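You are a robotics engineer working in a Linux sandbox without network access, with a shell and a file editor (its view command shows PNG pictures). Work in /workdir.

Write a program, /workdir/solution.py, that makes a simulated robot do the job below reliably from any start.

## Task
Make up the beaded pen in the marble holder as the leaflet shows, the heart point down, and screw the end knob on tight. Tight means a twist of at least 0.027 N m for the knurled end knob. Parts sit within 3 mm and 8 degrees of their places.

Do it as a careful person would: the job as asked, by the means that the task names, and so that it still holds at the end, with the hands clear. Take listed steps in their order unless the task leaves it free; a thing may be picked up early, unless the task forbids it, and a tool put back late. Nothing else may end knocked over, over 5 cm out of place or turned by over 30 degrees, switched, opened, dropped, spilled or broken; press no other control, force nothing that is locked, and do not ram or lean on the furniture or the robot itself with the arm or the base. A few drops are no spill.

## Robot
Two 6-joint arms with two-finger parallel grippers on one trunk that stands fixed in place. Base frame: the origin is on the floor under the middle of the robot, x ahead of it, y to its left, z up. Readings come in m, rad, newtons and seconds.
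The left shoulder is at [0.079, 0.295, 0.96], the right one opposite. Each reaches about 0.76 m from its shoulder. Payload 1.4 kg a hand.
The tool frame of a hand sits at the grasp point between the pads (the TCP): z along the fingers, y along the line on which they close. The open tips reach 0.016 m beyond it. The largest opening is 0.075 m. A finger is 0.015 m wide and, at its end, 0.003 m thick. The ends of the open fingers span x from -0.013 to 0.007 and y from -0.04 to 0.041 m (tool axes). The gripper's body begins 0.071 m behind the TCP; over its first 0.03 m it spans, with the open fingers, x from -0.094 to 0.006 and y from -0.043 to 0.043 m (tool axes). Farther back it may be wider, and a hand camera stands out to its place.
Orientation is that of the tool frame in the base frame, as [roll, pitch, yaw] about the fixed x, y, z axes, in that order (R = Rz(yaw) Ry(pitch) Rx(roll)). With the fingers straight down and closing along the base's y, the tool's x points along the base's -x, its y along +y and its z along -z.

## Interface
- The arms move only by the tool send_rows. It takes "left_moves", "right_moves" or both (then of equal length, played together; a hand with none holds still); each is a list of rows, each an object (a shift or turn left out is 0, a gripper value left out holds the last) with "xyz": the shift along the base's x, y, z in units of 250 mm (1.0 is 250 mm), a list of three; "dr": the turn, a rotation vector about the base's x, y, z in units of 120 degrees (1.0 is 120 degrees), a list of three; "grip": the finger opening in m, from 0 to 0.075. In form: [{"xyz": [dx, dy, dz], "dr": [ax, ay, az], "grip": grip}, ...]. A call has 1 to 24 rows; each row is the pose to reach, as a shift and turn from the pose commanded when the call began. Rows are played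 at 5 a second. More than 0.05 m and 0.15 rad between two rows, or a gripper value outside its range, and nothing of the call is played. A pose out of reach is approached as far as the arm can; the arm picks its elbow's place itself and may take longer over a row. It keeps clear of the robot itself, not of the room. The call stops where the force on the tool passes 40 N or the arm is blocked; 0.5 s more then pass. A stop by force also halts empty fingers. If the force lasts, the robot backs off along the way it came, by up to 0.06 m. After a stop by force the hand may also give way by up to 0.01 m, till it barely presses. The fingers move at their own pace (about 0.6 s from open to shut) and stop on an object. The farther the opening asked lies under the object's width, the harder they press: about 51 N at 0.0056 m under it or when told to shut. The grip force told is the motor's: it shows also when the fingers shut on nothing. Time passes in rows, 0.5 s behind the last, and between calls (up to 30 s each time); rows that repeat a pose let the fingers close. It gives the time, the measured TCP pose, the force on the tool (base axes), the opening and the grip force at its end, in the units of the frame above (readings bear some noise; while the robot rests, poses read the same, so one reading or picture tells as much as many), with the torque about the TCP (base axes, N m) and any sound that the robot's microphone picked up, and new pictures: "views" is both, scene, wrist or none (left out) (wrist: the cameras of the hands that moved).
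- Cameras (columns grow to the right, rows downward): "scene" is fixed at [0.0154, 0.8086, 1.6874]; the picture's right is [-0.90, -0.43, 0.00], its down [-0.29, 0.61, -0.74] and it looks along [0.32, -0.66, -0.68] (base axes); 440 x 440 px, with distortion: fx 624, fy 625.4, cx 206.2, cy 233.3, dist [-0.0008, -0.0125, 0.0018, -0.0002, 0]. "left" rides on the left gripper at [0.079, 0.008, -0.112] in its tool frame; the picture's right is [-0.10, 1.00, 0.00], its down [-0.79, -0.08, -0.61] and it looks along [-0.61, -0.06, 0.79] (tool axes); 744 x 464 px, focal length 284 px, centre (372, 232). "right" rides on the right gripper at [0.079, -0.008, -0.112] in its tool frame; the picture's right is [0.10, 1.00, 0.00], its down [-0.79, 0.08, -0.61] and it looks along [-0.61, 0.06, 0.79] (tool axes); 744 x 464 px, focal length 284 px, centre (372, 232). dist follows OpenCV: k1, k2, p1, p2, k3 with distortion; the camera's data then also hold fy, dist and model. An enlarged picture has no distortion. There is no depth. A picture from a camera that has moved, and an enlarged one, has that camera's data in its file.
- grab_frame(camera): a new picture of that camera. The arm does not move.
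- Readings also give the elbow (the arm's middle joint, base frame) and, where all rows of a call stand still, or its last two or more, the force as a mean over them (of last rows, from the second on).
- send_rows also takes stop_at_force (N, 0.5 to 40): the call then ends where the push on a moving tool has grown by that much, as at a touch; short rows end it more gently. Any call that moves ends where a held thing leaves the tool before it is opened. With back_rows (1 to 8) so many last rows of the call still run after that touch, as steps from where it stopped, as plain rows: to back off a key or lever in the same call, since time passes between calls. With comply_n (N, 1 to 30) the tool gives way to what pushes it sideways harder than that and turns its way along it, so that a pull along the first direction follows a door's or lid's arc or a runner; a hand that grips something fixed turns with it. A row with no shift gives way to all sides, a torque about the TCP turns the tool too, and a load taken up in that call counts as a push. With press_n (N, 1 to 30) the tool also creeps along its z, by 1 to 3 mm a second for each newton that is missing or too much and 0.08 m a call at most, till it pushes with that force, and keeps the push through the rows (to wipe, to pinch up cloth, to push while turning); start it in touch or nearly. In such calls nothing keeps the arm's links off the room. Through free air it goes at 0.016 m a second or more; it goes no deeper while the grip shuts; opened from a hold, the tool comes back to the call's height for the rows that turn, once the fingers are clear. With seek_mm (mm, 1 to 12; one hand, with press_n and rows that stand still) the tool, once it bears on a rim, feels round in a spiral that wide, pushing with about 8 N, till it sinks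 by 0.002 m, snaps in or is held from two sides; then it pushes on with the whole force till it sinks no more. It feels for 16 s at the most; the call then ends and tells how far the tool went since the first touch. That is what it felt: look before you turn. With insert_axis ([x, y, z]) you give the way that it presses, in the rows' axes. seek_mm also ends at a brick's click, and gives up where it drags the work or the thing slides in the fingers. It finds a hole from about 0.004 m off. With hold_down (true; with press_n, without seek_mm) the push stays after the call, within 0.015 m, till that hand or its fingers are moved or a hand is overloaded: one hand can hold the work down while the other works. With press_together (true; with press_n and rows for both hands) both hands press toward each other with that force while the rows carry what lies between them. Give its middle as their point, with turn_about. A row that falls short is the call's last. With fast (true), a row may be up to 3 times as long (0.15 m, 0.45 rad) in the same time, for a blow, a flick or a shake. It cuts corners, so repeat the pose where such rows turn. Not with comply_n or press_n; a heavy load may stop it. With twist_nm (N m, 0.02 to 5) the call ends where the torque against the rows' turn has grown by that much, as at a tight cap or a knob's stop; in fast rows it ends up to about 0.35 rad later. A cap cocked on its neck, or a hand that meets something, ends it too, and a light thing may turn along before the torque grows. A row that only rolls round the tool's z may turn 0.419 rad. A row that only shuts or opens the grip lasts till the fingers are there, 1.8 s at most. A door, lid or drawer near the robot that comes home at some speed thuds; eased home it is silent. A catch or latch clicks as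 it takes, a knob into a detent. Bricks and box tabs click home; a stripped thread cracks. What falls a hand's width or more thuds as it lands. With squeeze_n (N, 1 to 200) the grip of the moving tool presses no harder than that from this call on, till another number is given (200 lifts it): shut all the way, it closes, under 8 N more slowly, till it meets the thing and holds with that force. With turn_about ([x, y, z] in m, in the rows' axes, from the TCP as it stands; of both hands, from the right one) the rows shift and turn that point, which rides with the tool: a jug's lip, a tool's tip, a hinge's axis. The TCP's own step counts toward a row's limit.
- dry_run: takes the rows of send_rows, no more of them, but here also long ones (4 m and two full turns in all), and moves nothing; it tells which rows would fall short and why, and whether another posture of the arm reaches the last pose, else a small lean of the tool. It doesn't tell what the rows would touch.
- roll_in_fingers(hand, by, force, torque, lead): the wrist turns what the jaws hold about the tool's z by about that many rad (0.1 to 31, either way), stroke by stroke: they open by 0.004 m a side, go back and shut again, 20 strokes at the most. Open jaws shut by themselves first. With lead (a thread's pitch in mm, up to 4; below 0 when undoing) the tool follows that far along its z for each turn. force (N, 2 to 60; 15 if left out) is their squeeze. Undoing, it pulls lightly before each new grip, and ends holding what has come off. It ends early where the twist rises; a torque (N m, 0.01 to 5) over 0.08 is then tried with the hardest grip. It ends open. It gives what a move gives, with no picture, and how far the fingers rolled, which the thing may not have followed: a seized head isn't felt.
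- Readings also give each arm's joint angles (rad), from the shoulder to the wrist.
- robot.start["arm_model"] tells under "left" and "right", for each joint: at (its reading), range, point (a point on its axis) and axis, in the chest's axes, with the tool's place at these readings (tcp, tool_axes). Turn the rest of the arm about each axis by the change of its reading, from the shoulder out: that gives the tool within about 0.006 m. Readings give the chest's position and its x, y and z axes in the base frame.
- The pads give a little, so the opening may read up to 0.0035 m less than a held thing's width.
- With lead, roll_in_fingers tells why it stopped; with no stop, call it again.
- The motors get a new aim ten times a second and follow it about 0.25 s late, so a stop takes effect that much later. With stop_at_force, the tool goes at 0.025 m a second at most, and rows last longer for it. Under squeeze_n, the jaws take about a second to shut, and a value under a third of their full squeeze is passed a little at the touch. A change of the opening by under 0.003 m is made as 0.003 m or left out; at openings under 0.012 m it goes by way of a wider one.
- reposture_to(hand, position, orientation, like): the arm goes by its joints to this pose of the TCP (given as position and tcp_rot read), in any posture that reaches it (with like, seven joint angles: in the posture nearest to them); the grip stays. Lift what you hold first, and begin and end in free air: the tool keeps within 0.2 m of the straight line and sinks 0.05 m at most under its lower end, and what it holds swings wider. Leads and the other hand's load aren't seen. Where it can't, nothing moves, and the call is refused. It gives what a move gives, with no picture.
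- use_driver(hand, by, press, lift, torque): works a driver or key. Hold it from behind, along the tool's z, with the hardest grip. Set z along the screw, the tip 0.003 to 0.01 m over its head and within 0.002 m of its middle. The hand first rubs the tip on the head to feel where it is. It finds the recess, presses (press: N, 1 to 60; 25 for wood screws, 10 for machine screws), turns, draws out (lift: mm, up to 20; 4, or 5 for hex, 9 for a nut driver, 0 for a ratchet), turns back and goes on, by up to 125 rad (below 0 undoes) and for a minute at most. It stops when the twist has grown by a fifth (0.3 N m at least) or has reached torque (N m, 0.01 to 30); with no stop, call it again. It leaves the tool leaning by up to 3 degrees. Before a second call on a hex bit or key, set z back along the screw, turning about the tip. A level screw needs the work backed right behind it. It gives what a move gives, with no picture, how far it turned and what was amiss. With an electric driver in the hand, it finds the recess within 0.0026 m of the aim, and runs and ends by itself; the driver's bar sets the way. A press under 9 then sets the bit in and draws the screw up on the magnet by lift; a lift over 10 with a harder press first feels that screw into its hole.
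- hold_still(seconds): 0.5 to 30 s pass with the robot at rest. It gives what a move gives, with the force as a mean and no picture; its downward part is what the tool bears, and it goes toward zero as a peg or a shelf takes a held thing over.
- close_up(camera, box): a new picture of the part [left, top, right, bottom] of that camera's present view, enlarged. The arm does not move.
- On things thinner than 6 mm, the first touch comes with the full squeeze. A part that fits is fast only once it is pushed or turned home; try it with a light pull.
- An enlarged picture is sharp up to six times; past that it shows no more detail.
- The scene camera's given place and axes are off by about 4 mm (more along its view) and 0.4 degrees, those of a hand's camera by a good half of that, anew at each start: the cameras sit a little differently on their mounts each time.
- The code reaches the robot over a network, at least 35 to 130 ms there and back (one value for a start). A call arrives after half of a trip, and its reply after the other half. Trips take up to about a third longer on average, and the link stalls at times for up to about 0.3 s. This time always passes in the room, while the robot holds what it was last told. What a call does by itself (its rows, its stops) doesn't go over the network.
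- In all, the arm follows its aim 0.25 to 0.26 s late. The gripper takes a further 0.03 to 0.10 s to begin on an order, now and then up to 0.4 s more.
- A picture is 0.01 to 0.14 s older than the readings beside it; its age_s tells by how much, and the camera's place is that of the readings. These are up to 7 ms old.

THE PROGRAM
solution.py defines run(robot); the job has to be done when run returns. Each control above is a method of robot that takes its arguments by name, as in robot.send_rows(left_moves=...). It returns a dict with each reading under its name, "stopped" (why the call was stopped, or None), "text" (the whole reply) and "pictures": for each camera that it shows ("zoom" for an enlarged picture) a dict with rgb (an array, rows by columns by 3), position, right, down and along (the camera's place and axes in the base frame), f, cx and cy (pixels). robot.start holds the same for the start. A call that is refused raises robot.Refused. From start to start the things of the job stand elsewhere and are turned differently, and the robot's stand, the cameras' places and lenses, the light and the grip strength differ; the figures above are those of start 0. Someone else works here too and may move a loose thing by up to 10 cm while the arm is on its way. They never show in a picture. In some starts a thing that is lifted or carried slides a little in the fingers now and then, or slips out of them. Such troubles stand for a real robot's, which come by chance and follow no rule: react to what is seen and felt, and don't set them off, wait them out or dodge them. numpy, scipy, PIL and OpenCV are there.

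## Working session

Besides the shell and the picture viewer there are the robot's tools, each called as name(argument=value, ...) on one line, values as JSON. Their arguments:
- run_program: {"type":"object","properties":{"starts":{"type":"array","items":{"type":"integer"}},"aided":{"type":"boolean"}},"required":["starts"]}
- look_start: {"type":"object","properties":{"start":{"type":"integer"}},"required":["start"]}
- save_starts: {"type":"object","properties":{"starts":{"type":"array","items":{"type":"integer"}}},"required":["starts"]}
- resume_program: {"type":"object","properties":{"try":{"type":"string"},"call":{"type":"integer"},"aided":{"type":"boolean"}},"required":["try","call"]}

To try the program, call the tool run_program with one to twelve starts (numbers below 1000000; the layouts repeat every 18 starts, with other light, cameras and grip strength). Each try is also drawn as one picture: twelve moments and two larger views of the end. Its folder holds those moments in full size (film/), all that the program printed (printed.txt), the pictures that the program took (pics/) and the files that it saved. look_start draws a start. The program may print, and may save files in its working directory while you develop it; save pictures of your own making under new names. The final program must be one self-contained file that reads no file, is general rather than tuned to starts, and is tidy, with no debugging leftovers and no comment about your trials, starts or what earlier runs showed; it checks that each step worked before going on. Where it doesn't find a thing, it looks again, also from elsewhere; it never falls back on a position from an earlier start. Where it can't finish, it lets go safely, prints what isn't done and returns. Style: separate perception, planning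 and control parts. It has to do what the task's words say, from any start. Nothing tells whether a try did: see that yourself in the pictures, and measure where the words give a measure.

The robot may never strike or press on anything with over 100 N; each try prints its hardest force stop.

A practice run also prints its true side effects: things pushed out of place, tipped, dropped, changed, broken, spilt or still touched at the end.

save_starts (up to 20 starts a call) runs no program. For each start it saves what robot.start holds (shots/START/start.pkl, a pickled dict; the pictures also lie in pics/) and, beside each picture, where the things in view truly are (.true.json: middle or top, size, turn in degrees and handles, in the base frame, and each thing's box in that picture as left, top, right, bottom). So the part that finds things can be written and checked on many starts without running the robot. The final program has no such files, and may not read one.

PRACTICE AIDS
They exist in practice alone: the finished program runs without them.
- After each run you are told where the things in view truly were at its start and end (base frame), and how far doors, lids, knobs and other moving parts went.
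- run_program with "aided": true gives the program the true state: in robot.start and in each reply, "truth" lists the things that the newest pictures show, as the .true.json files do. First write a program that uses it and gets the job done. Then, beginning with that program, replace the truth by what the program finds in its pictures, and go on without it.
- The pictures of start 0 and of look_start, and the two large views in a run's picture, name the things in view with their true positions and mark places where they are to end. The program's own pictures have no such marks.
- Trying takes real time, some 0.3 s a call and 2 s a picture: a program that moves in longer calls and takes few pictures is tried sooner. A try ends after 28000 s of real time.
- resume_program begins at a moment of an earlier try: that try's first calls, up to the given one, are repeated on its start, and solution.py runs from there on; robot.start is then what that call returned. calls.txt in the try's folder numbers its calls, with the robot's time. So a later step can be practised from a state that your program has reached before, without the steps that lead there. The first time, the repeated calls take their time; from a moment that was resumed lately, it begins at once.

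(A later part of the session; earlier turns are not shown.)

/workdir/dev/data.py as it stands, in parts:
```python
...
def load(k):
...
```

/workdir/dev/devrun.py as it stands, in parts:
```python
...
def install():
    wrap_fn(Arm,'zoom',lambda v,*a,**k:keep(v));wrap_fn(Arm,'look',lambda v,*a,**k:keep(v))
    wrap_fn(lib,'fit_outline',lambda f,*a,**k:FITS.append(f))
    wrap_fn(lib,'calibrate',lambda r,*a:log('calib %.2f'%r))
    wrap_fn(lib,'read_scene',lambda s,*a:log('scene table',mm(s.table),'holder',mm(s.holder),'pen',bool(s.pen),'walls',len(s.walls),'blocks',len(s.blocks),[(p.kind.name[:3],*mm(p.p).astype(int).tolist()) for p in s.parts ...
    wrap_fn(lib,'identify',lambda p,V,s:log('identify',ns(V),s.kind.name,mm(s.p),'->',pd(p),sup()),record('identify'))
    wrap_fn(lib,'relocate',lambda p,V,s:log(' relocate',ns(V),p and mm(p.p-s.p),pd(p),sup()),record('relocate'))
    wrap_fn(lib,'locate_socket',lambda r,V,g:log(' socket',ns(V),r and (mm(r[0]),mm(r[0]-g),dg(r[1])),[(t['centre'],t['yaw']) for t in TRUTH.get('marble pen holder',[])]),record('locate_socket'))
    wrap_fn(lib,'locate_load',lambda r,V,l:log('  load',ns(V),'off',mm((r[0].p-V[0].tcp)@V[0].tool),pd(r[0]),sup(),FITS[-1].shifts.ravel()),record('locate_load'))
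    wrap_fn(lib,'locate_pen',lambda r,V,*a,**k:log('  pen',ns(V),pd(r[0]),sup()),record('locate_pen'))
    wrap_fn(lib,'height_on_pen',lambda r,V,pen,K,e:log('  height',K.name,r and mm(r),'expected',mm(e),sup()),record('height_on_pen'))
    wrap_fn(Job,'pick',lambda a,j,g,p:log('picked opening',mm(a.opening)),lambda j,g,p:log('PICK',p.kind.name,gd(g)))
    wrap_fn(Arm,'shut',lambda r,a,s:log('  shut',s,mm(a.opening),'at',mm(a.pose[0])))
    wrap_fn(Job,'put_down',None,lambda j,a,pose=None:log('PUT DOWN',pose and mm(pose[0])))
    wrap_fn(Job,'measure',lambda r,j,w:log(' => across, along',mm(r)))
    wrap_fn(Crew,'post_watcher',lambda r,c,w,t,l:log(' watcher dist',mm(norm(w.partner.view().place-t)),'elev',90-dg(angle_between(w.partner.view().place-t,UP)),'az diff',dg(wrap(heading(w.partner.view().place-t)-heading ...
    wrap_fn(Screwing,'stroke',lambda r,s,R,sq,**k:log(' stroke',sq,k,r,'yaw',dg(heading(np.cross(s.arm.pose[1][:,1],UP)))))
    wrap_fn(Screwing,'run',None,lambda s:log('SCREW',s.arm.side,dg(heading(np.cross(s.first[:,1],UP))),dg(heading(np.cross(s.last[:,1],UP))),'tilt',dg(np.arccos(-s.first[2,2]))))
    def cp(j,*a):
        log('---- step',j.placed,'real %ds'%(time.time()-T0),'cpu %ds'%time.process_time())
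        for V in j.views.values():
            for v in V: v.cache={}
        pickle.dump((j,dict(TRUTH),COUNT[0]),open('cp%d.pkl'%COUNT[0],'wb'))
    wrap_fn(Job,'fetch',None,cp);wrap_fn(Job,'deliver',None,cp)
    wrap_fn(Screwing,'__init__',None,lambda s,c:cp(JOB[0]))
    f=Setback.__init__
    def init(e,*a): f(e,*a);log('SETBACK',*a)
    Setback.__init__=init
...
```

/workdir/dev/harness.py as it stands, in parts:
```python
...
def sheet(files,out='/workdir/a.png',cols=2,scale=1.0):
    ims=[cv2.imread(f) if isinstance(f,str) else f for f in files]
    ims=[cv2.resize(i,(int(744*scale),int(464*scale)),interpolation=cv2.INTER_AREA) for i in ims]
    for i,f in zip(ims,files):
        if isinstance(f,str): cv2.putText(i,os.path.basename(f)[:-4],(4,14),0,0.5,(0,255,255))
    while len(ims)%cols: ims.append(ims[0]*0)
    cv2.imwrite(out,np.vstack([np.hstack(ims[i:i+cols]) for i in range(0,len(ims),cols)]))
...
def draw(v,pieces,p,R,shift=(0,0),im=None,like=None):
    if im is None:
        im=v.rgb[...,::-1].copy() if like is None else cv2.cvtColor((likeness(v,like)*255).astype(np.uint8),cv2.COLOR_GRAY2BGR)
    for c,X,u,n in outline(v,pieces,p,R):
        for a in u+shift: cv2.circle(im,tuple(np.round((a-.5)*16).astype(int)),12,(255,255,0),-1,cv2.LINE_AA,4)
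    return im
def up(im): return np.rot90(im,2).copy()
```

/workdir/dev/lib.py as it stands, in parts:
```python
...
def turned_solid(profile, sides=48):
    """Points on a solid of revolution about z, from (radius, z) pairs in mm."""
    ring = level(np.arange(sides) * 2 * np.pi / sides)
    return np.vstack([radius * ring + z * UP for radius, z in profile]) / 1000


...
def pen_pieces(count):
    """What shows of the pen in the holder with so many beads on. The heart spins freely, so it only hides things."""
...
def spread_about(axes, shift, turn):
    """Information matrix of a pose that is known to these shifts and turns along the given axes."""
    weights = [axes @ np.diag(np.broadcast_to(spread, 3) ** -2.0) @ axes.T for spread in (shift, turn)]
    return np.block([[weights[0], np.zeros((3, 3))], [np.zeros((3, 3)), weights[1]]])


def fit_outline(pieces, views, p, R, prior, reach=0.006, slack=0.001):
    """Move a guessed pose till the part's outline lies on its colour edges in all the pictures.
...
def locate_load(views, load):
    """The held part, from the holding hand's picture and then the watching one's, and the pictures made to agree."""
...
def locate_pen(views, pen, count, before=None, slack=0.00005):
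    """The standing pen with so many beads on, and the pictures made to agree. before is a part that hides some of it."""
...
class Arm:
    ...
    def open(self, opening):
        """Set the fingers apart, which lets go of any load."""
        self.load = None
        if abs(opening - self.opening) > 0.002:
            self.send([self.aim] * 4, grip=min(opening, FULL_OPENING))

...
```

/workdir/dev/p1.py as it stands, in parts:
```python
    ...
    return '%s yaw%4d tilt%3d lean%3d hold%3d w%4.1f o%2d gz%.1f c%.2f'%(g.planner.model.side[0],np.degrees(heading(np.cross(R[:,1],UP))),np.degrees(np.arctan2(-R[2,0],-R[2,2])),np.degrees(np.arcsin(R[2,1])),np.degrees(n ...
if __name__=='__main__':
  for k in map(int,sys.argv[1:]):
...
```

```bash
cd /workdir; cut -c1-230 runs/026_start3/log.txt | head -150
```

```text
[36] calib 0.23
[36] scene table 735.0 holder [482. 100. 779.] pen False walls 1 blocks 10 [('pen', 414, 316, 757), ('pen', 442, -226, 757), ('pur', 566, -100, 742), ('gre', 360, 40, 747), ('hea', 566, 22, 747), ('hea', 442, -238, 757), ('end', 4
[40]  socket [38, 40] (array([482.8,  99.9, 779.2]), array([ 0.8, -0.1,  0.2]), np.float64(9.0)) [([0.486, 0.095, 0.762], 9.0)]
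[45] identify [43, 45] end knob [468. 178. 737.] -> gold spacer [464.4 177.4 739.9] ax[0. 0.] yaw0 T-off [-4.6  3.4 -4.1] yaw -113.0 tilt 0 [0.76, 0.98]
[45] ---- step 0 real 77s cpu 31s
[49] identify [47, 49] pen barrel [414. 316. 757.] -> pen barrel [415.6 287.7 759.8] axlying -85/0 yaw-85 T-off [-5.4  3.7 -1.2] yaw 95.0 tilt 90 [0.64, 0.67]
[49] PICK pen barrel l yaw -85 tilt-29 lean  0 hold 59 w11.5 o24 gz-5.5 c0.55
[54]  relocate [47, 49, 54] [ 0.2 -0.3  0. ] pen barrel [415.8 287.4 759.8] axlying -85/0 yaw4 T-off [-5.2  3.4 -1.2] yaw 95.0 tilt 90 [0.61, 0.66, 0.51]
[62]   shut 25 10.8 at [414.8 312.5 770.6]
[63] picked opening 10.8
[63] ---- step 0 real 93s cpu 33s
[66]  watcher dist 274.7 elev 15.299999999999997 az diff 90.3 worker yaw -51.1
[68]   load [67, 68] off [-28.9   0.4  -2.1] pen barrel [484.7  97.1 889.9] ax[0.4 0.1] yaw-51 T-off [-2.3  6.1 -4.1] yaw -52.0 tilt 0 [0.81, 0.86] [ 0.1  0.  -9.8 -3.2]
[68]  socket [67, 68] (array([482.1, 101. , 780.1]), array([-0.7,  1.1,  0.8]), np.float64(8.0)) [([0.486, 0.095, 0.762], 9.0)]
[68]  => across, along [ 4.6 30.8]
[74]   load [73, 74] off [-28.9   0.5  -2.3] pen barrel [482.6 101.1 869.6] ax[-0.2  0. ] yaw-50 T-off [-3.4  4.1 -4.4] yaw -51.0 tilt 1 [0.81, 0.87] [ 0.   0.  -6.9 -3.9]
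[74]  socket [73, 74] (array([481.1,  99.8, 780.2]), array([-1. , -1.2,  0.1]), np.float64(10.0)) [([0.486, 0.095, 0.762], 9.0)]
[74]  => across, along [ 2.2 10.4]
[80]   load [79, 80] off [-28.8   0.5  -2.8] pen barrel [481.1 100.  863.4] ax[-0.2  0.2] yaw-50 T-off [-3.9  5.  -3.6] yaw -52.0 tilt 1 [0.8, 0.82] [  0.1   0.  -10.5  -5.7]
[80]  => across, along [0.3 4.2]
[83]   load [82, 83] off [-26.3   0.4  -0.9] pen barrel [481.5  99.3 830.4] ax[ 0.2 -0.6] yaw-50 T-off [-4.5  4.3 -7.6] yaw -52.0 tilt 1 [0.77, 0.75] [ -0.   -0.2 -14.8  11.7]
[83]  => across, along [  0.3 -28.8]
[87]   pen [86, 87] pen barrel [483.1  96.3 820.2] ax[ 0.2 -1.3] yaw0 T-off [-2.9  2.3 -6.8] yaw -51.0 tilt 1 [0.93, 0.9]
[88] ---- step 1 real 122s cpu 39s
[95] identify [93, 95] purple bead [ 566. -100.  742.] -> purple bead [566.1 -99.6 742. ] ax[0. 0.] yaw0 T-off [-3.9  2.4 -5. ] yaw 118.0 tilt 0 [1.0, 1.0]
[95] PICK purple bead r yaw   0 tilt 35 lean  0 hold 35 w16.0 o28 gz12.7 c0.24
[99]  relocate [93, 95, 99] [ 1.3 -0.9 -0.7] purple bead [ 567.4 -100.5  741.3] ax[-0.  0.] yaw0 T-off [-2.6  1.5 -5.7] yaw 118.0 tilt 0 [1.0, 1.0, 1.0]
[106]   shut 1 13.2 at [ 564.4 -100.5  753.9]
[107] picked opening 13.2
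[107] ---- step 1 real 140s cpu 41s
[110]  watcher dist 298.8 elev 9.0 az diff -102.3 worker yaw 39.9
[112]   load [111, 112] off [ 4.9  0.6 12. ] purple bead [482.9  94.4 937.2] ax[ 0.4 -1.4] yaw39 T-off [-0.1  3.4 -3.8] yaw 158.0 tilt 1 [0.85, 1.0] [ 0.2  0.  -3.1  0.8]
[112]   pen [111, 112] pen barrel [483.5  98.  820.4] ax[ 0.8 -1.1] yaw0 T-off [-2.5  4.  -6.6] yaw -51.0 tilt 1 [0.96, 0.42]
[112]  => across, along [ 2.5 30.8]
[116]   load [115, 116] off [ 5.   0.7 12.3] purple bead [484.3  96.8 915.5] ax[ 1.  -1.2] yaw39 T-off [ 0.3  2.8 -4.5] yaw 159.0 tilt 1 [0.97, 0.94] [ 0.1 -0.  -3.2  1.5]
[116]   pen [115, 116] pen barrel [484.2  97.3 820.6] ax[ 0.5 -1.1] yaw0 T-off [-1.8  3.3 -6.4] yaw -51.0 tilt 1 [0.97, 0.63]
[116]  => across, along [1.7 9. ]
[122]   load [121, 122] off [ 4.8  0.7 12.3] purple bead [483.6  95.2 909.5] ax[ 0.9 -0.9] yaw40 T-off [-0.4  4.2 -5.5] yaw 159.0 tilt 2 [0.98, 0.88] [-0.  -0.  -4.1  5.1]
[122]   pen [121, 122] pen barrel [483.1  98.9 819.3] ax[-0.4 -1.2] yaw0 T-off [-1.9  4.9 -7.7] yaw -51.0 tilt 2 [0.97, 0.64]
[122]  => across, along [2.1 4.3]
[128]   load [127, 128] off [ 4.7  0.6 12.5] purple bead [482.5  97.6 908. ] ax[-0.4 -1.3] yaw40 T-off [-0.5  3.6 -5. ] yaw 158.0 tilt 1 [0.89, 0.94] [-0.  -0.  -4.2  4.5]
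[128]   pen [127, 128] pen barrel [482.4  98.7 819.2] ax[-0.5 -1.1] yaw0 T-off [-2.6  3.7 -7.8] yaw -51.0 tilt 2 [0.97, 0.64]
[128]  => across, along [1.  2.8]
[134]   load [133, 134] off [ 4.6  0.6 12.5] purple bead [481.7  96.6 907.7] ax[-0.4 -1.1] yaw39 T-off [-1.3  4.6 -5.3] yaw 158.0 tilt 1 [0.92, 1.0] [ 0.  -0.  -4.7  4.8]
[134]   pen [133, 134] pen barrel [482.4  98.9 819.3] ax[-0.5 -1.1] yaw0 T-off [-2.6  3.9 -7.7] yaw -51.0 tilt 2 [0.98, 0.66]
[134]  => across, along [0.6 2.5]
[137]   load [136, 137] off [ 4.6  0.7 12.5] purple bead [481.7  98.1 899.9] ax[-0.6 -1.1] yaw40 T-off [-1.3  5.1 -5.1] yaw 158.0 tilt 1 [0.84, 1.0] [ 0.  -0.  -3.7  5.6]
[137]   pen [136, 137] pen barrel [481.8  99.5 819.7] ax[-0.6 -1.3] yaw0 T-off [-3.2  5.5 -7.3] yaw -51.0 tilt 2 [0.98, 0.71]
[137]  => across, along [ 0.8 -5.8]
[142]   pen [141, 142] pen barrel [482.  100.7 820. ] ax[-1.6 -0.8] yaw0 T-off [-2.   5.7 -7. ] yaw -51.0 tilt 2 [0.81, 0.33]
[142]   height purple bead 18.9 expected 17.0 [0.92, 0.85]
[143] ---- step 2 real 177s cpu 44s
[143] PICK gold spacer l yaw   0 tilt 34 lean  0 hold 34 w14.0 o26 gz15.4 c0.30
[149]  relocate [43, 45, 149] [-0.1  0.1 -0.2] gold spacer [464.3 177.5 739.7] ax[-0. -0.] yaw0 T-off [-4.7  3.5 -4.3] yaw -113.0 tilt 0 [0.76, 0.98, 0.98]
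[155]   shut 5 12.5 at [459.6 177.6 754.8]
[156] picked opening 12.5
[156] ---- step 2 real 187s cpu 45s
[160]  watcher dist 285.8 elev 3.5999999999999943 az diff 81.5 worker yaw -29.9
[162]   load [161, 162] off [ 4.5  0.  16.3] gold spacer [479.4  99.2 932.4] ax[-0.8 -1.4] yaw-29 T-off [-2.6  5.2 -3.6] yaw -142.0 tilt 2 [1.0, 0.82] [ 0.  -0.  -5.8  3.3]
[162]   pen [161, 162] pen barrel [480.7 100.  821.7] ax[-1.4  0.2] yaw0 T-off [-3.3  5.  -5.3] yaw -51.0 tilt 2 [0.83, 0.6]
[162]  => across, along [ 1.7 27.7]
[168]   load [167, 168] off [ 4.2  0.1 16.8] gold spacer [480.1  98.3 916.6] ax[-1.4  0.4] yaw-30 T-off [-1.9  4.3 -4.4] yaw -142.0 tilt 3 [1.0, 0.89] [ 0.  -0.  -3.9  4.4]
[168]   pen [167, 168] pen barrel [480.8  99.7 821. ] ax[-1.1  0.1] yaw0 T-off [-3.2  4.7 -6. ] yaw -51.0 tilt 2 [0.84, 0.78]
[168]  => across, along [ 2.  12.6]
[174]   load [173, 174] off [ 4.1  0.1 16.9] gold spacer [480.2  99.5 907.6] ax[-1.5  0.3] yaw-30 T-off [-2.8  3.5 -4.4] yaw -142.0 tilt 3 [0.92, 1.0] [-0.  -0.  -2.3  5.2]
[174]   pen [173, 174] pen barrel [480.6  98.9 820.9] ax[-1.   0.1] yaw0 T-off [-3.4  3.9 -6.1] yaw -51.0 tilt 2 [0.84, 0.79]
[174]  => across, along [1.3 3.7]
[180]   load [179, 180] off [ 4.   0.1 17.2] gold spacer [479.5  98.4 907.5] ax[-1.3  0.2] yaw-30 T-off [-1.5  4.4 -4.5] yaw -142.0 tilt 2 [0.96, 1.0] [ 0.  -0.  -2.5  5.1]
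[180]   pen [179, 180] pen barrel [481.3  99.5 820.6] ax[-1.1  0.1] yaw0 T-off [-2.7  4.5 -6.4] yaw -51.0 tilt 2 [0.84, 0.8]
[180]  => across, along [1.3 3.9]
[186]   load [185, 186] off [ 4.   0.1 17.1] gold spacer [479.1  98.9 906.4] ax[-1.4  0.6] yaw-30 T-off [-1.9  3.9 -4.6] yaw -142.0 tilt 3 [0.96, 1.0] [ 0.  -0.  -1.5  5. ]
[186]   pen [185, 186] pen barrel [481.2  98.7 820.7] ax[-1.1 -0.2] yaw0 T-off [-2.8  3.7 -6.3] yaw -51.0 tilt 2 [0.84, 0.79]
[186]  => across, along [0.7 2.7]
[189]   load [188, 189] off [ 3.9  0.1 17.3] gold spacer [478.6  98.6 894.4] ax[-0.9 -0.1] yaw-30 T-off [-2.4  3.6 -4.6] yaw -142.0 tilt 2 [0.83, 0.86] [ 0.  -0.  -0.7  4.3]
[189]   pen [188, 189] pen barrel [480.7  98.4 821.2] ax[-1.2  0.1] yaw0 T-off [-3.3  3.4 -5.8] yaw -51.0 tilt 2 [0.91, 0.78]
[189]  => across, along [ 0.6 -9.7]
[194]   pen [193, 194] pen barrel [479.7  99.4 821.5] ax[ 0. -0.] yaw0 T-off [-4.3  3.4 -5.5] yaw -51.0 tilt 2 [0.73, 0.61]
[194]   height gold spacer 28.3 expected 28.0 [0.96, 0.76]
[195] ---- step 3 real 226s cpu 51s
[203] identify [199, 203] heart bead [566.  22. 747.] -> heart bead [570.7  26.  744.6] ax[0. 0.] yaw67 T-off [-3.3  3.  -5.4] yaw 65.0 tilt 0 [0.87, 0.87]
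[203] PICK heart bead r yaw  67 tilt 40 lean  0 hold 40 w11.0 o23 gz10.0 c0.20
[211]  relocate [199, 203, 211] [-2.6 -0.1  1.1] heart bead [568.1  25.9 745.7] ax[-0.  0.] yaw67 T-off [-5.9  2.9 -4.3] yaw 65.0 tilt 0 [0.63, 0.89, 0.59]
[220]   shut 1 10.8 at [567.5  22.2 757.3]
[221] picked opening 10.8
[221] ---- step 3 real 255s cpu 58s
[225]  watcher dist 312.0 elev 11.0 az diff -65.8 worker yaw 40.0
[227]   load [226, 227] off [ 4.8  0.4 11.7] heart bead [478.5 101.1 943.3] ax[-0.5 -0.1] yaw39 T-off [-0.5  2.1 -3.7] yaw 40.0 tilt 1 [0.52, 0.72] [ 0.1  0.   4.6 -2.9]
[227]   pen [226, 227] pen barrel [480.8  97.4 822. ] ax[-0.5  0.2] yaw0 T-off [-3.2  1.4 -5. ] yaw -51.0 tilt 2 [0.72, 0.59]
[227]  => across, along [ 3.4 32.3]
[233]   load [232, 233] off [ 4.4  0.6 12.7] heart bead [481.4  97.9 920. ] ax[0.  0.8] yaw39 T-off [ 0.4  1.9 -4. ] yaw 40.0 tilt 1 [0.71, 0.71] [ 0.  -0.   3.9 -1.2]
[233]   pen [232, 233] pen barrel [482.2  97.6 821. ] ax[-1.   0.3] yaw0 T-off [-1.8  1.6 -6. ] yaw -51.0 tilt 2 [0.79, 0.68]
[233]  => across, along [ 0.8 10.1]
[239]   load [238, 239] off [ 4.1  0.7 13.3] heart bead [480.5  98.7 912.7] ax[-0.4  0.8] yaw40 T-off [-1.5  4.7 -4.3] yaw 40.0 tilt 1 [0.71, 0.63] [ 0.  -0.  -1.1  0.7]
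[239]   pen [238, 239] pen barrel [480.5  99.7 821.4] ax[-1.   0.1] yaw0 T-off [-3.5  3.7 -5.6] yaw -51.0 tilt 2 [0.8, 0.72]
[239]  => across, along [2.1 2.3]
[245]   load [244, 245] off [ 4.   0.7 13.6] heart bead [479.4 100.7 914.3] ax[-1.   0.2] yaw39 T-off [-0.6  3.7 -3.7] yaw 40.0 tilt 2 [0.76, 0.58] [ 0.  -0.  -1.5  0.5]
[245]   pen [244, 245] pen barrel [481.6  98.9 821.2] ax[-1.3 -0.1] yaw0 T-off [-2.4  3.9 -5.8] yaw -51.0 tilt 2 [0.79, 0.72]
[245]  => across, along [1.9 4.1]
[251]   load [250, 251] off [ 3.9  0.7 13.7] heart bead [480.1  98.8 913.5] ax[-1.4 -0.1] yaw39 T-off [-0.9  4.8 -4.5] yaw 40.0 tilt 2 [0.76, 0.62] [ 0.  -0.  -2.7  5.3]
[251]   pen [250, 251] pen barrel [480.9  99.9 820.5] ax[-1.1 -0.2] yaw0 T-off [-3.1  4.9 -6.5] yaw -51.0 tilt 2 [0.76, 0.71]
[251]  => across, along [1.3 4. ]
[257]   load [256, 257] off [ 3.9  0.7 13.7] heart bead [479.9  99.8 912.7] ax[-1.2 -0.1] yaw39 T-off [-1.1  3.8 -4.3] yaw 40.0 tilt 2 [0.79, 0.64] [ 0.  -0.  -1.9  1.8]
[257]   pen [256, 257] pen barrel [481.8  99.2 820.7] ax[-1.3 -0.1] yaw0 T-off [-2.2  4.2 -6.3] yaw -51.0 tilt 2 [0.77, 0.71]
[257]  => across, along [0.8 3.1]
[263]   load [262, 263] off [ 3.9  0.7 13.7] heart bead [479.5  99.2 912.6] ax[-1.4 -0.1] yaw39 T-off [-1.5  4.2 -4.4] yaw 41.0 tilt 3 [0.79, 0.67] [ 0.  -0.  -2.9  3.1]
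[263]   pen [262, 263] pen barrel [481.2  99.9 820.7] ax[-1.2 -0.2] yaw0 T-off [-2.8  4.9 -6.3] yaw -51.0 tilt 2 [0.78, 0.71]
[263]  => across, along [0.4 2.9]
[266]   load [265, 266] off [ 3.9  0.7 13.6] heart bead [478.4  99.4 901.9] ax[-1.2 -0. ] yaw40 T-off [-0.6  4.4 -5.1] yaw 41.0 tilt 2 [0.76, 0.71] [ 0.  -0.  -0.8  4.1]
[266]   pen [265, 266] pen barrel [481.1  99.4 820.2] ax[-1.8  0.1] yaw0 T-off [-2.9  3.4 -6.8] yaw -51.0 tilt 3 [0.78, 0.78]
[266]  => across, along [ 0.3 -7.3]
[271]   pen [270, 271] pen barrel [481.4  99.9 820.9] ax[-1.1  0.3] yaw0 T-off [-2.6  3.9 -6.1] yaw -51.0 tilt 2 [0.62, 0.61]
[271]   height heart bead 42.9 expected 42.0 [0.54, 0.6]
[272] ---- step 4 real 309s cpu 65s
[278] identify [276, 278] end knob [490. 218. 742.] -> end knob [494.1 220.6 741.7] ax[0. 0.] yaw0 T-off [-2.9  4.6 -6.3] yaw 128.0 tilt 0 [0.92, 0.95]
[283] identify [281, 283] end knob [394.  12. 742.] -> gold spacer [394.7  12.6 740.6] ax[0. 0.] yaw0 T-off [-3.3  3.6 -3.4] yaw 2.0 tilt 0 [0.93, 0.89]
[283] PICK gold spacer l yaw -45 tilt 25 lean  0 hold 24 w14.0 o26 gz14.7 c0.15
[288]  relocate [281, 283, 288] [-1.2 -1.1  0.6] gold spacer [393.5  11.5 741.1] ax[-0. -0.] yaw0 T-off [-4.5  2.5 -2.9] yaw 2.0 tilt 0 [0.93, 0.87, 0.91]
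[292]   shut 5 13.2 at [391.6  13.  755.9]
[293] picked opening 13.2
[293] ---- step 4 real 332s cpu 70s
[296]  watcher dist 288.7 elev 3.0 az diff 77.5 worker yaw -24.9
[298]   load [297, 298] off [ 3.9 -0.  15.8] gold spacer [480.1 101.6 933.4] ax[ 0.1 -0.7] yaw20 T-off [-2.9  3.6 -4.6] yaw 23.0 tilt 1 [1.0, 0.83] [-0.  -0.1 -6.5  5. ]
[298]   pen [297, 298] pen barrel [479.5  99.2 821.1] ax[-1.4  0.7] yaw0 T-off [-4.5  3.2 -5.9] yaw -51.0 tilt 2 [0.5, 0.65]
[298]  => across, along [ 3.4 29.3]
[304]   load [303, 304] off [ 3.9  0.1 15.9] gold spacer [477.5 100.  914.4] ax[-1.9  0.9] yaw20 T-off [-1.5  4.  -4.6] yaw 23.0 tilt 3 [0.87, 0.65] [ 0.  -0.  -4.2  5.7]
[304]   pen [303, 304] pen barrel [480.5 100.2 821.1] ax[-1.4  0.4] yaw0 T-off [-3.5  4.2 -5.9] yaw -51.0 tilt 2 [0.62, 0.6]
[304]  => across, along [ 1.2 10.3]
[310]   load [309, 310] off [ 3.9  0.  16. ] gold spacer [478.8 100.7 906.9] ax[-1.6  0.6] yaw20 T-off [-2.2  3.7 -5.1] yaw 24.0 tilt 3 [0.91, 0.94] [-0.  -0.  -1.6  6. ]
[310]   pen [309, 310] pen barrel [480.4  99.  820.9] ax[-1.2  0.6] yaw0 T-off [-3.6  3.  -6.1] yaw -51.0 tilt 2 [0.66, 0.74]
[310]  => across, along [0.8 3. ]
[316]   load [315, 316] off [ 3.8  0.  16.1] gold spacer [478.7  99.6 907.2] ax[-1.2  0.7] yaw20 T-off [-2.3  3.6 -4.8] yaw 23.0 tilt 2 [0.91, 0.67] [ 0.  -0.  -2.7  5. ]
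[316]   pen [315, 316] pen barrel [480.5  99.4 820.8] ax[-1.4  0.5] yaw0 T-off [-3.5  3.4 -6.2] yaw -51.0 tilt 2 [0.65, 0.7]
[316]  => across, along [0.7 3.5]
[319]   load [318, 319] off [ 3.9  0.  16. ] gold spacer [478.3  99.3 898. ] ax[-1.5  0.5] yaw19 T-off [-2.7  3.3 -5. ] yaw 23.0 tilt 2 [0.91, 0.89] [-0.  -0.  -0.4  4.2]
[319]   pen [318, 319] pen barrel [480.4  98.8 821.3] ax[-1.4  0.6] yaw0 T-off [-3.6  2.8 -5.7] yaw -51.0 tilt 2 [0.71, 0.69]
[319]  => across, along [ 0.4 -6.3]
[324]   pen [323, 324] pen barrel [480.   98.5 821.9] ax[-1.2  0.2] yaw0 T-off [-4.   3.5 -5.1] yaw -51.0 tilt 2 [0.67, 0.6]
[324]   height gold spacer 55.9 expected 56.0 [0.79, 0.52]
[325] ---- step 5 real 362s cpu 74s
[331] identify [329, 331] green bead [360.  40. 747.] -> green bead [361.5  42.6 744.2] ax[0. 0.] yaw0 T-off [-3.5  3.6 -2.8] yaw -165.0 tilt 0 [1.0, 0.83]
[331] PICK green bead l yaw -45 tilt 25 lean  0 hold 25 w16.0 o28 gz12.7 c0.10
[335]  relocate [329, 331, 335] [-0.1 -0.5 -0.4] green bead [361.4  42.1 743.8] ax[-0.  0.] yaw0 T-off [-3.6  3.1 -3.2] yaw -165.0 tilt 0 [1.0, 0.83, 1.0]
[341]   shut 1 12.2 at [360.2  43.  756.9]
[342] picked opening 12.2
[342] ---- step 5 real 378s cpu 76s
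[345]  watcher dist 284.0 elev 3.700000000000003 az diff 77.7 worker yaw -25.0
[347]   load [346, 347] off [ 4.7  0.2 13.1] green bead [477.   99.6 936.7] ax[-1.   0.1] yaw20 T-off [-2.   2.6 -5.3] yaw -140.0 tilt 7 [0.94, 0.63] [ 0.  -0.1  3.5  6. ]
[347]   pen [346, 347] pen barrel [480.   98.5 820.8] ax[-1.  0.] yaw0 T-off [-4.   3.5 -6.2] yaw -51.0 tilt 2 [0.56, 0.47]
[347]  => across, along [ 1.4 29.9]
[353]   load [352, 353] off [ 4.7  0.2 13.2] green bead [479.9  98.  919. ] ax[-1.2  0.2] yaw20 T-off [-1.1  3.  -6. ] yaw -140.0 tilt 7 [0.97, 0.77] [-0.  -0.   6.2  8.3]
```

View /workdir/runs/026_start3/film.png

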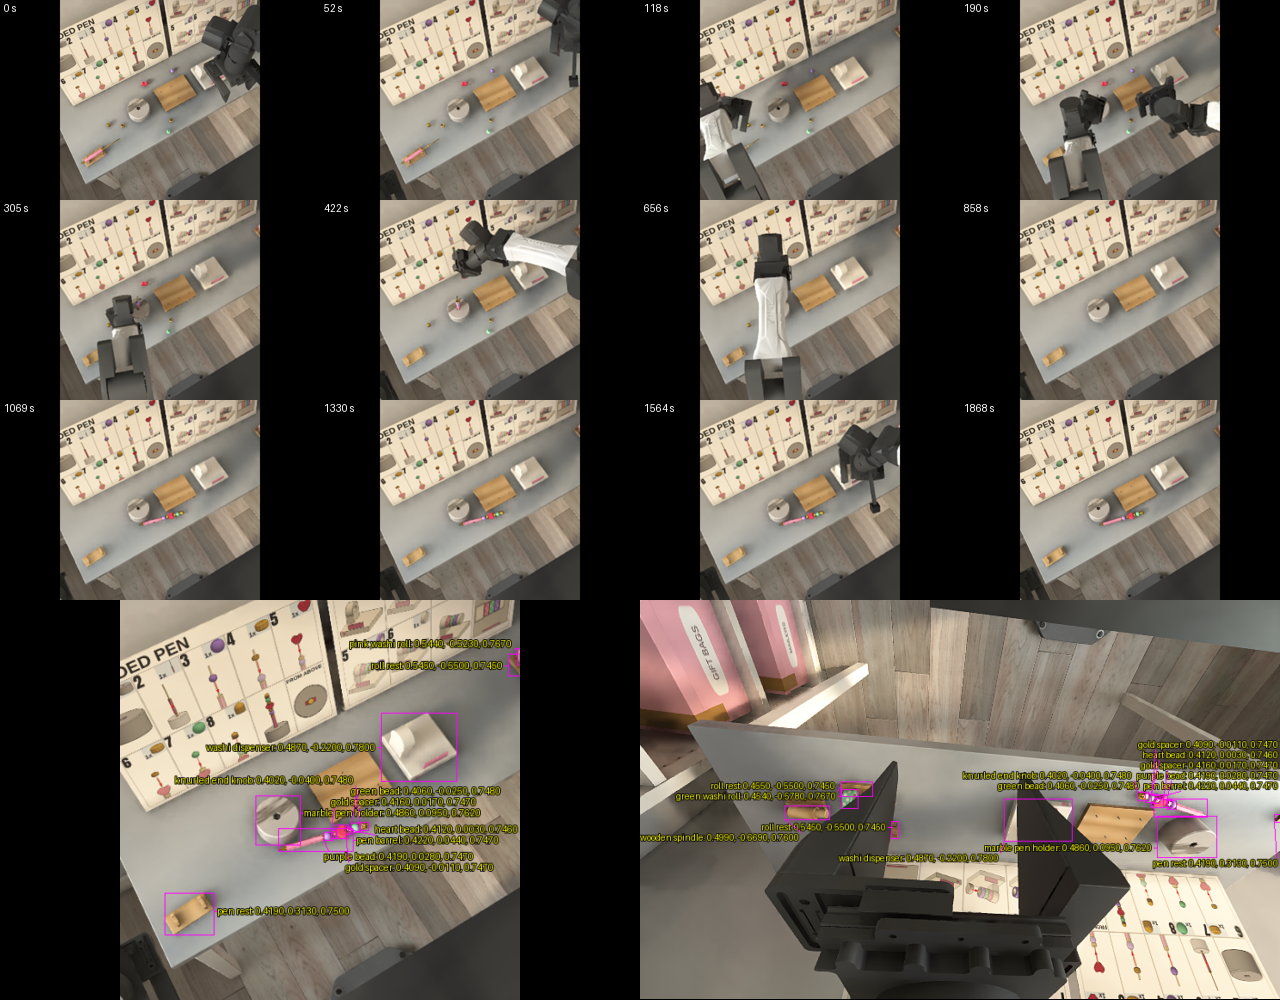

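```bash
cd /workdir && cut -c1-200 runs/026_start3/log.txt | sed -n '151,215p' | grep -v "  load\|  pen \[3"; tail -1 runs/026_start3/log.txt
```

```text
[353]  => across, along [ 1.1 12.6]
[359]  => across, along [2.  3.2]
[363]  => across, along [0.7 2.1]
[366]  => across, along [0.1 3.5]
[369]  => across, along [ 0.8 -6. ]
[374]   height green bead 67.6 expected 67.0 [0.93, 0.75]
[375] ---- step 6 real 416s cpu 81s
[375] PICK end knob l yaw -14 tilt 25 lean  0 hold 24 w14.0 o26 gz11.1 c0.13
[381]  relocate [276, 278, 381] [ 1.5  0.4 -0.9] end knob [495.7 221.1 740.8] ax[-0.  0.] yaw0 T-off [-1.3  5.1 -7.2] yaw 128.0 tilt 0 [0.9, 0.98, 1.0]
[385]   shut 5 13.4 at [493.5 221.8 751.8]
[386] picked opening 13.4
[386] ---- step 6 real 426s cpu 82s
[389]  watcher dist 288.0 elev 3.9000000000000057 az diff 77.1 worker yaw -25.1
[391]  => across, along [ 1.8 29.6]
[395]  => across, along [ 1.4 10.4]
[401]   pen [400, 401] pen barrel [482.9  97.8 818.9] ax[ 0.  -0.1] yaw0 T-off [-2.1  2.8 -8.1] yaw -51.0 tilt 2 [0.63, 0.63]
[401]  => across, along [1.4 4.4]
[407]   pen [406, 407] pen barrel [483.1  98.9 819.3] ax[-0.3 -0.3] yaw0 T-off [-0.9  2.9 -8.7] yaw -50.0 tilt 2 [0.65, 0.53]
[407]  => across, along [0.2 0.5]
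[410]   pen [409, 410] pen barrel [483.4  97.9 818.7] ax[ 0.1 -0.4] yaw0 T-off [-1.6  2.9 -8.3] yaw -50.0 tilt 1 [0.68, 0.48]
[410]  => across, along [0.3 0.5]
[413]   pen [412, 413] pen barrel [483.9  97.9 826.8] ax[-0.6 -0.2] yaw0 T-off [-0.1  2.9 -8.2] yaw -50.0 tilt 2 [0.53, 0.61]
[413]  => across, along [0.5 0.3]
[417]   pen [416, 417] pen barrel [484.1  98.3 834.9] ax[-0.5 -0.2] yaw0 T-off [ 0.1  2.3 -9.1] yaw -50.0 tilt 2 [0.59, 0.3]
[417]  => across, along [0.7 1.6]
[422]   pen [421, 422] pen barrel [483.2  98.5 837.8] ax[-0.1 -0.2] yaw0 T-off [-0.8  2.5 -8.2] yaw -49.0 tilt 2 [0.62, 0.51]
[422]  => across, along [0.6 0.2]
[425]   pen [424, 425] pen barrel [483.1  98.5 836.7] ax[-0.1 -0. ] yaw0 T-off [-0.9  2.5 -8.3] yaw -49.0 tilt 2 [0.69, 0.47]
[425]  => across, along [0.7 0.1]
[428]   pen [427, 428] pen barrel [481.5  99.3 846.3] ax[0.3 0.1] yaw0 T-off [-1.5  2.3 -8.7] yaw -49.0 tilt 1 [0.64, 0.43]
[428]  => across, along [1.3 0.5]
[431]   pen [430, 431] pen barrel [479.2 100.5 855.7] ax[0.7 0.2] yaw0 T-off [-2.8  3.5 -9.3] yaw -49.0 tilt 0 [0.33, 0.55]
[431]  => across, along [3.1 0.6]
[437]   pen [436, 437] pen barrel [477.6 102.2 859.3] ax[ 1.4 -0.1] yaw0 T-off [-1.4  2.2 -8.7] yaw -49.0 tilt 0 [0.67, 0.52]
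[437]  => across, along [1.4 0.4]
[443]   pen [442, 443] pen barrel [476.1 102.4 863.5] ax[ 2.2 -0.1] yaw0 T-off [-1.9  3.4 -9.5] yaw -49.0 tilt 1 [0.64, 0.48]
[443]  => across, along [1.2 0.6]
[449]   pen [448, 449] pen barrel [472.  104.5 866.9] ax[ 4.5 -1.1] yaw0 T-off [-3.   3.5 -8.1] yaw -49.0 tilt 2 [0.59, 0.32]
[449]  => across, along [1.  0.3]
[929] END real 1146s cpu 256s
```

```bash
cd /workdir && cat > dev/rec.py <<'E'
from devrun import *
import glob
def run_dir(r): return glob.glob('/workdir/runs/%03d_*'%int(r))[0]
def fill(d,v):
    for dd in [d]+sorted(glob.glob('/workdir/runs/*_'+d.split('_')[-1]),reverse=True):
        f=dd+'/v/%d.png'%v.n
        if os.path.exists(f) and dd<=d: v.rgb=cv2.imread(f)[...,::-1].copy();return v
def view(r,n):
    d=run_dir(r);v,T=pickle.load(open(d+'/v/%d.pkl'%n,'rb'));return fill(d,v),T
def call(r,n,name):
    d=run_dir(r);f=sorted(glob.glob(d+'/c/%d_%s_*.pkl'%(n,name)),key=lambda f:int(f.split('_')[-1][:-4]))[0]
    V,a,k,T=pickle.load(open(f,'rb'));return [fill(d,v) for v in V],a,k,T
def calls(r,name):
    return sorted({int(os.path.basename(f).split('_')[0]) for f in glob.glob(run_dir(r)+'/c/*_%s_*.pkl'%name)})
def over(v,items,like=None):
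    im=None
    for pieces,p,R in items: im=draw(v,pieces,p,R,im=im,like=like)
    if im is None: im=v.rgb[...,::-1].copy()
    im=up(im);cv2.putText(im,str(v.n),(4,14),0,0.5,(0,255,255));return im
if __name__=='__main__':
    r=sys.argv[1];ims=[]
    for a in sys.argv[2:]:
        n,name=(a.split(':')+['view'])[:2];n=int(n)
        if name=='view': ims.append(over(view(r,n)[0],[]));continue
        if name=='load':
            V,a,k,T=call(r,n,'locate_load');p,V=locate_load(V,*a);ims+=[over(v,[(p.kind.pieces,p.p,p.R)]) for v in V]
        if name=='pen':
            V,a,k,T=call(r,n,'locate_pen');p,V=locate_pen(V,*a,**k);ims+=[over(v,[(pen_pieces(a[1]),p.p,p.R)]) for v in V]
        if name in('id','re'):
            V,a,k,T=call(r,n,'identify' if name=='id' else 'relocate');p=(identify if name=='id' else relocate)(V,*a) or a[0];ims+=[over(v,[(p.kind.pieces,p.p,p.R)]) for v in (V if name=='id' else V[-1:])]
    sheet(ims,scale=float(os.environ.get('S',1)),cols=int(os.environ.get('C',2)))
E
python3 dev/rec.py 26 74:load 87:pen 401:pen
```

```text
(no output)
```

View /workdir/a.png

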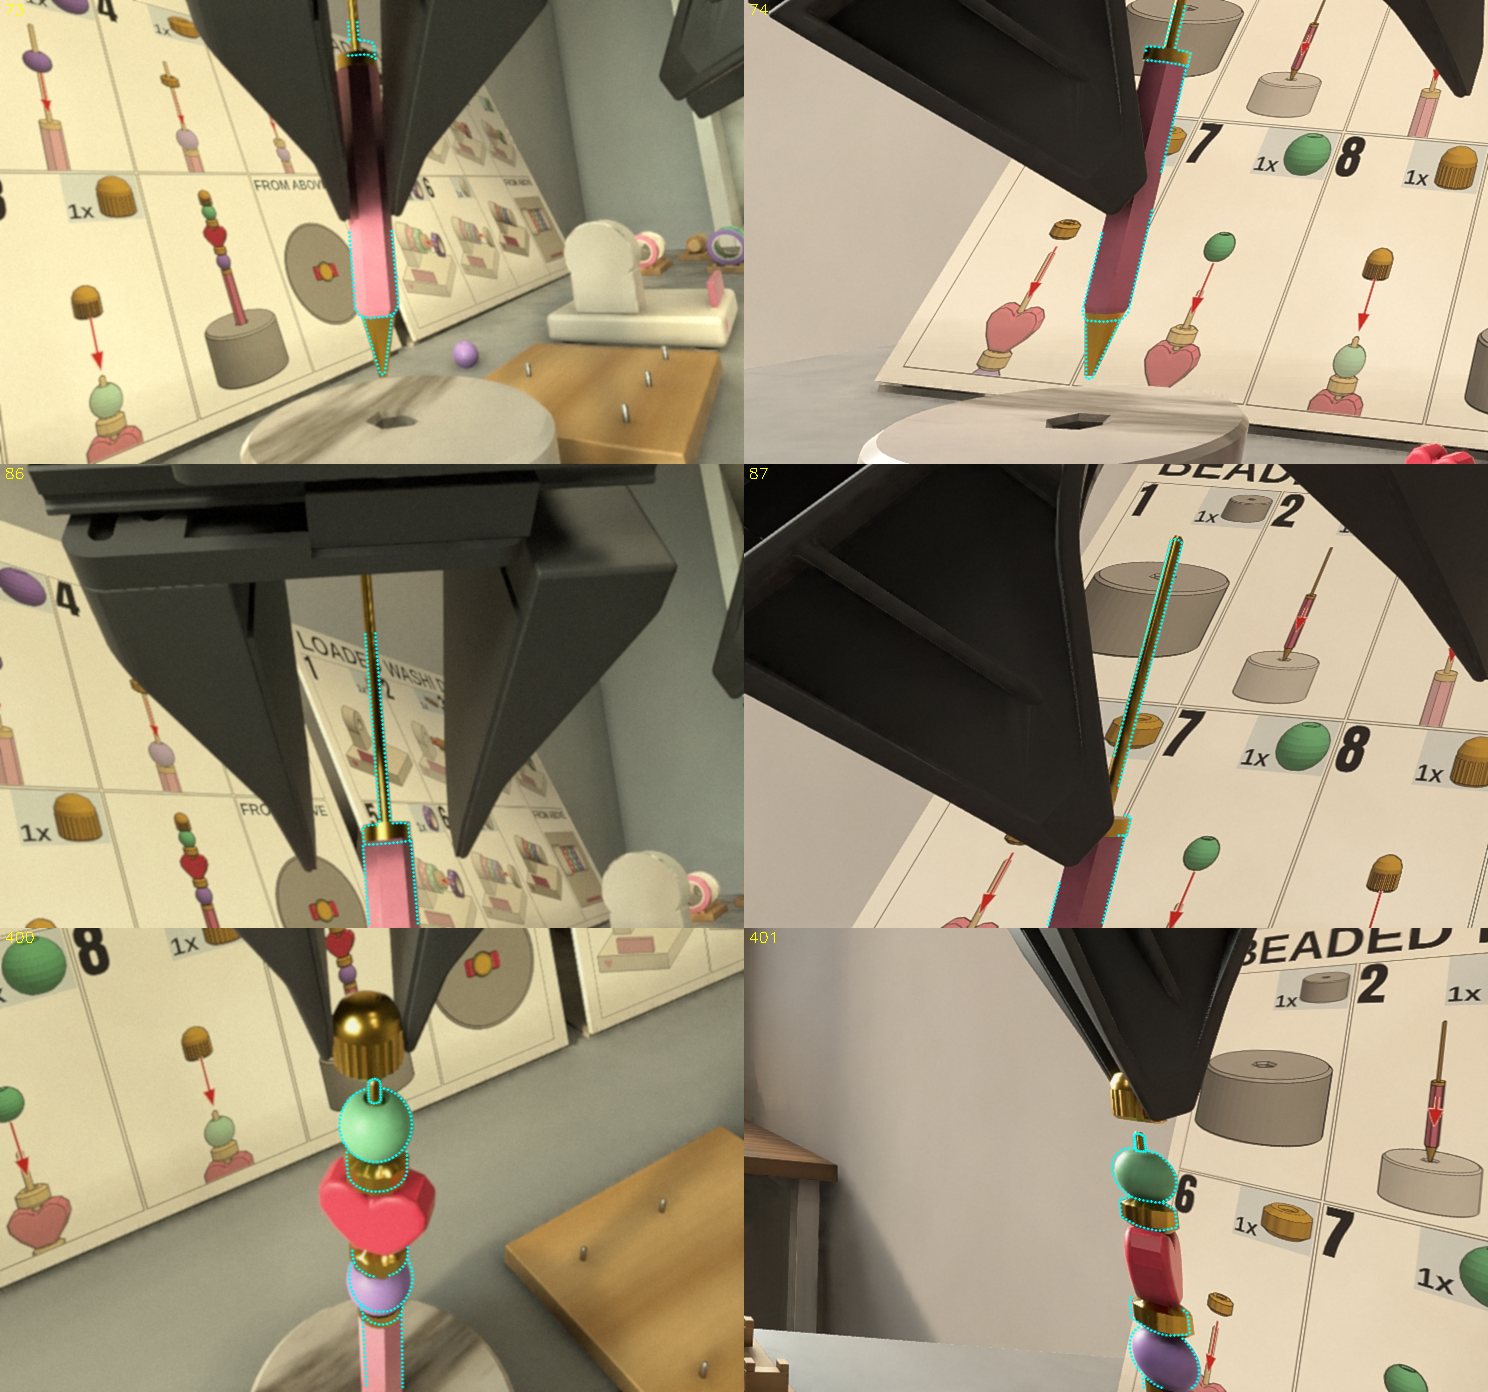

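```bash
cd /workdir && python3 - <<'E'
import sys;sys.path.insert(0,'dev')
from rec import *
for n in (87,374,401,407,410,413):
    v,T=view(26,n)
    print(n,[(k[:6],t['centre'][2]) for k in KN for t in T[k]])
print([(k,T[k][0]['size']) for k in list(KN)+['marble pen holder']])
# per piece fits on the held / lying barrel
for n,name in((68,'locate_load'),(74,'locate_load'),(80,'locate_load')):
    V,a,k,T=call(26,n,name);p,V=locate_load(V,*a);out=[]
    for pcs,hide in(([3],[0]),([1],[0,2])):
        P=tuple(BARREL.pieces[i] for i in pcs)
        f=fit_outline(P,V,p.p,p.R,spread_about(p.R,[0.0005,0.0005,0.004],0.002),0.005,0.00005);out.append((mm((f.p-p.p)@p.R),round(f.support,2)))
    print(n,out)
for n in (87,112,116,122,128):
    V,a,k,T=call(26,n,'locate_pen');p,V=locate_pen(V,*a,**k);out=[]
    for P in(BARREL.pieces[1:2],(('gold',turned_solid([(1.3,70),(1.3,78.4),(0.7,79)],16)),)):
        f=fit_outline(P,V,p.p,p.R,spread_about(p.R,[0.0005,0.0005,0.004],0.002),0.003,0.00005);out.append((mm((f.p-p.p)@p.R),round(f.support,2)))
    print(n,out)
E
```

```text
87 [('purple', 0.747), ('gold s', 0.744), ('gold s', 0.744), ('heart ', 0.75), ('green ', 0.747), ('knurle', 0.748), ('pen ba', 0.827)]
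374 [('purple', 0.843), ('gold s', 0.854), ('gold s', 0.882), ('heart ', 0.868), ('green ', 0.893), ('knurle', 0.748), ('pen ba', 0.827)]
401 [('purple', 0.843), ('gold s', 0.854), ('gold s', 0.882), ('heart ', 0.868), ('green ', 0.893), ('knurle', 0.917), ('pen ba', 0.827)]
407 [('purple', 0.844), ('gold s', 0.855), ('gold s', 0.883), ('heart ', 0.869), ('green ', 0.894), ('knurle', 0.914), ('pen ba', 0.828)]
410 [('purple', 0.843), ('gold s', 0.854), ('gold s', 0.882), ('heart ', 0.868), ('green ', 0.893), ('knurle', 0.913), ('pen ba', 0.827)]
413 [('purple', 0.851), ('gold s', 0.862), ('gold s', 0.89), ('heart ', 0.876), ('green ', 0.901), ('knurle', 0.921), ('pen ba', 0.835)]
[('purple bead', [0.016, 0.016, 0.014]), ('gold spacer', [0.014, 0.014, 0.008]), ('heart bead', [0.026, 0.011, 0.02]), ('green bead', [0.016, 0.016, 0.014]), ('knurled end knob', [0.014, 0.014, 0.016]), ('pen barrel', [0.01, 0.012, 0.158]), ('marble pen holder', [0.08, 0.08, 0.044])]
68 [(array([ 0. , -0.1, -0.2]), 0.7), (array([-0.1,  0.1, -0.5]), 0.2)]
74 [(array([-0. , -0.2, -0.3]), 0.77), (array([-0.1,  0.1,  0. ]), 0.42)]
80 [(array([-0. , -0.2, -0.6]), 0.77), (array([-0.1,  0.1,  0.1]), 0.44)]
87 [(array([-0. ,  0.1, -0.1]), 0.49), (array([-0. ,  0. ,  0.6]), 0.87)]
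112 [(array([-0. , -0.1,  0.2]), 0.84), (array([-0. ,  0. ,  1.3]), 0.5)]
116 [(array([ 0. , -0.1, -0. ]), 0.87), (array([-0.1,  0. ,  1.7]), 0.52)]
122 [(array([-0.2, -0.3,  0.5]), 0.7), (array([-0. ,  0. ,  1.7]), 0.58)]
128 [(array([ 0. , -0.1,  0.1]), 0.72), (array([-0.1,  0. ,  0.8]), 0.6)]
```

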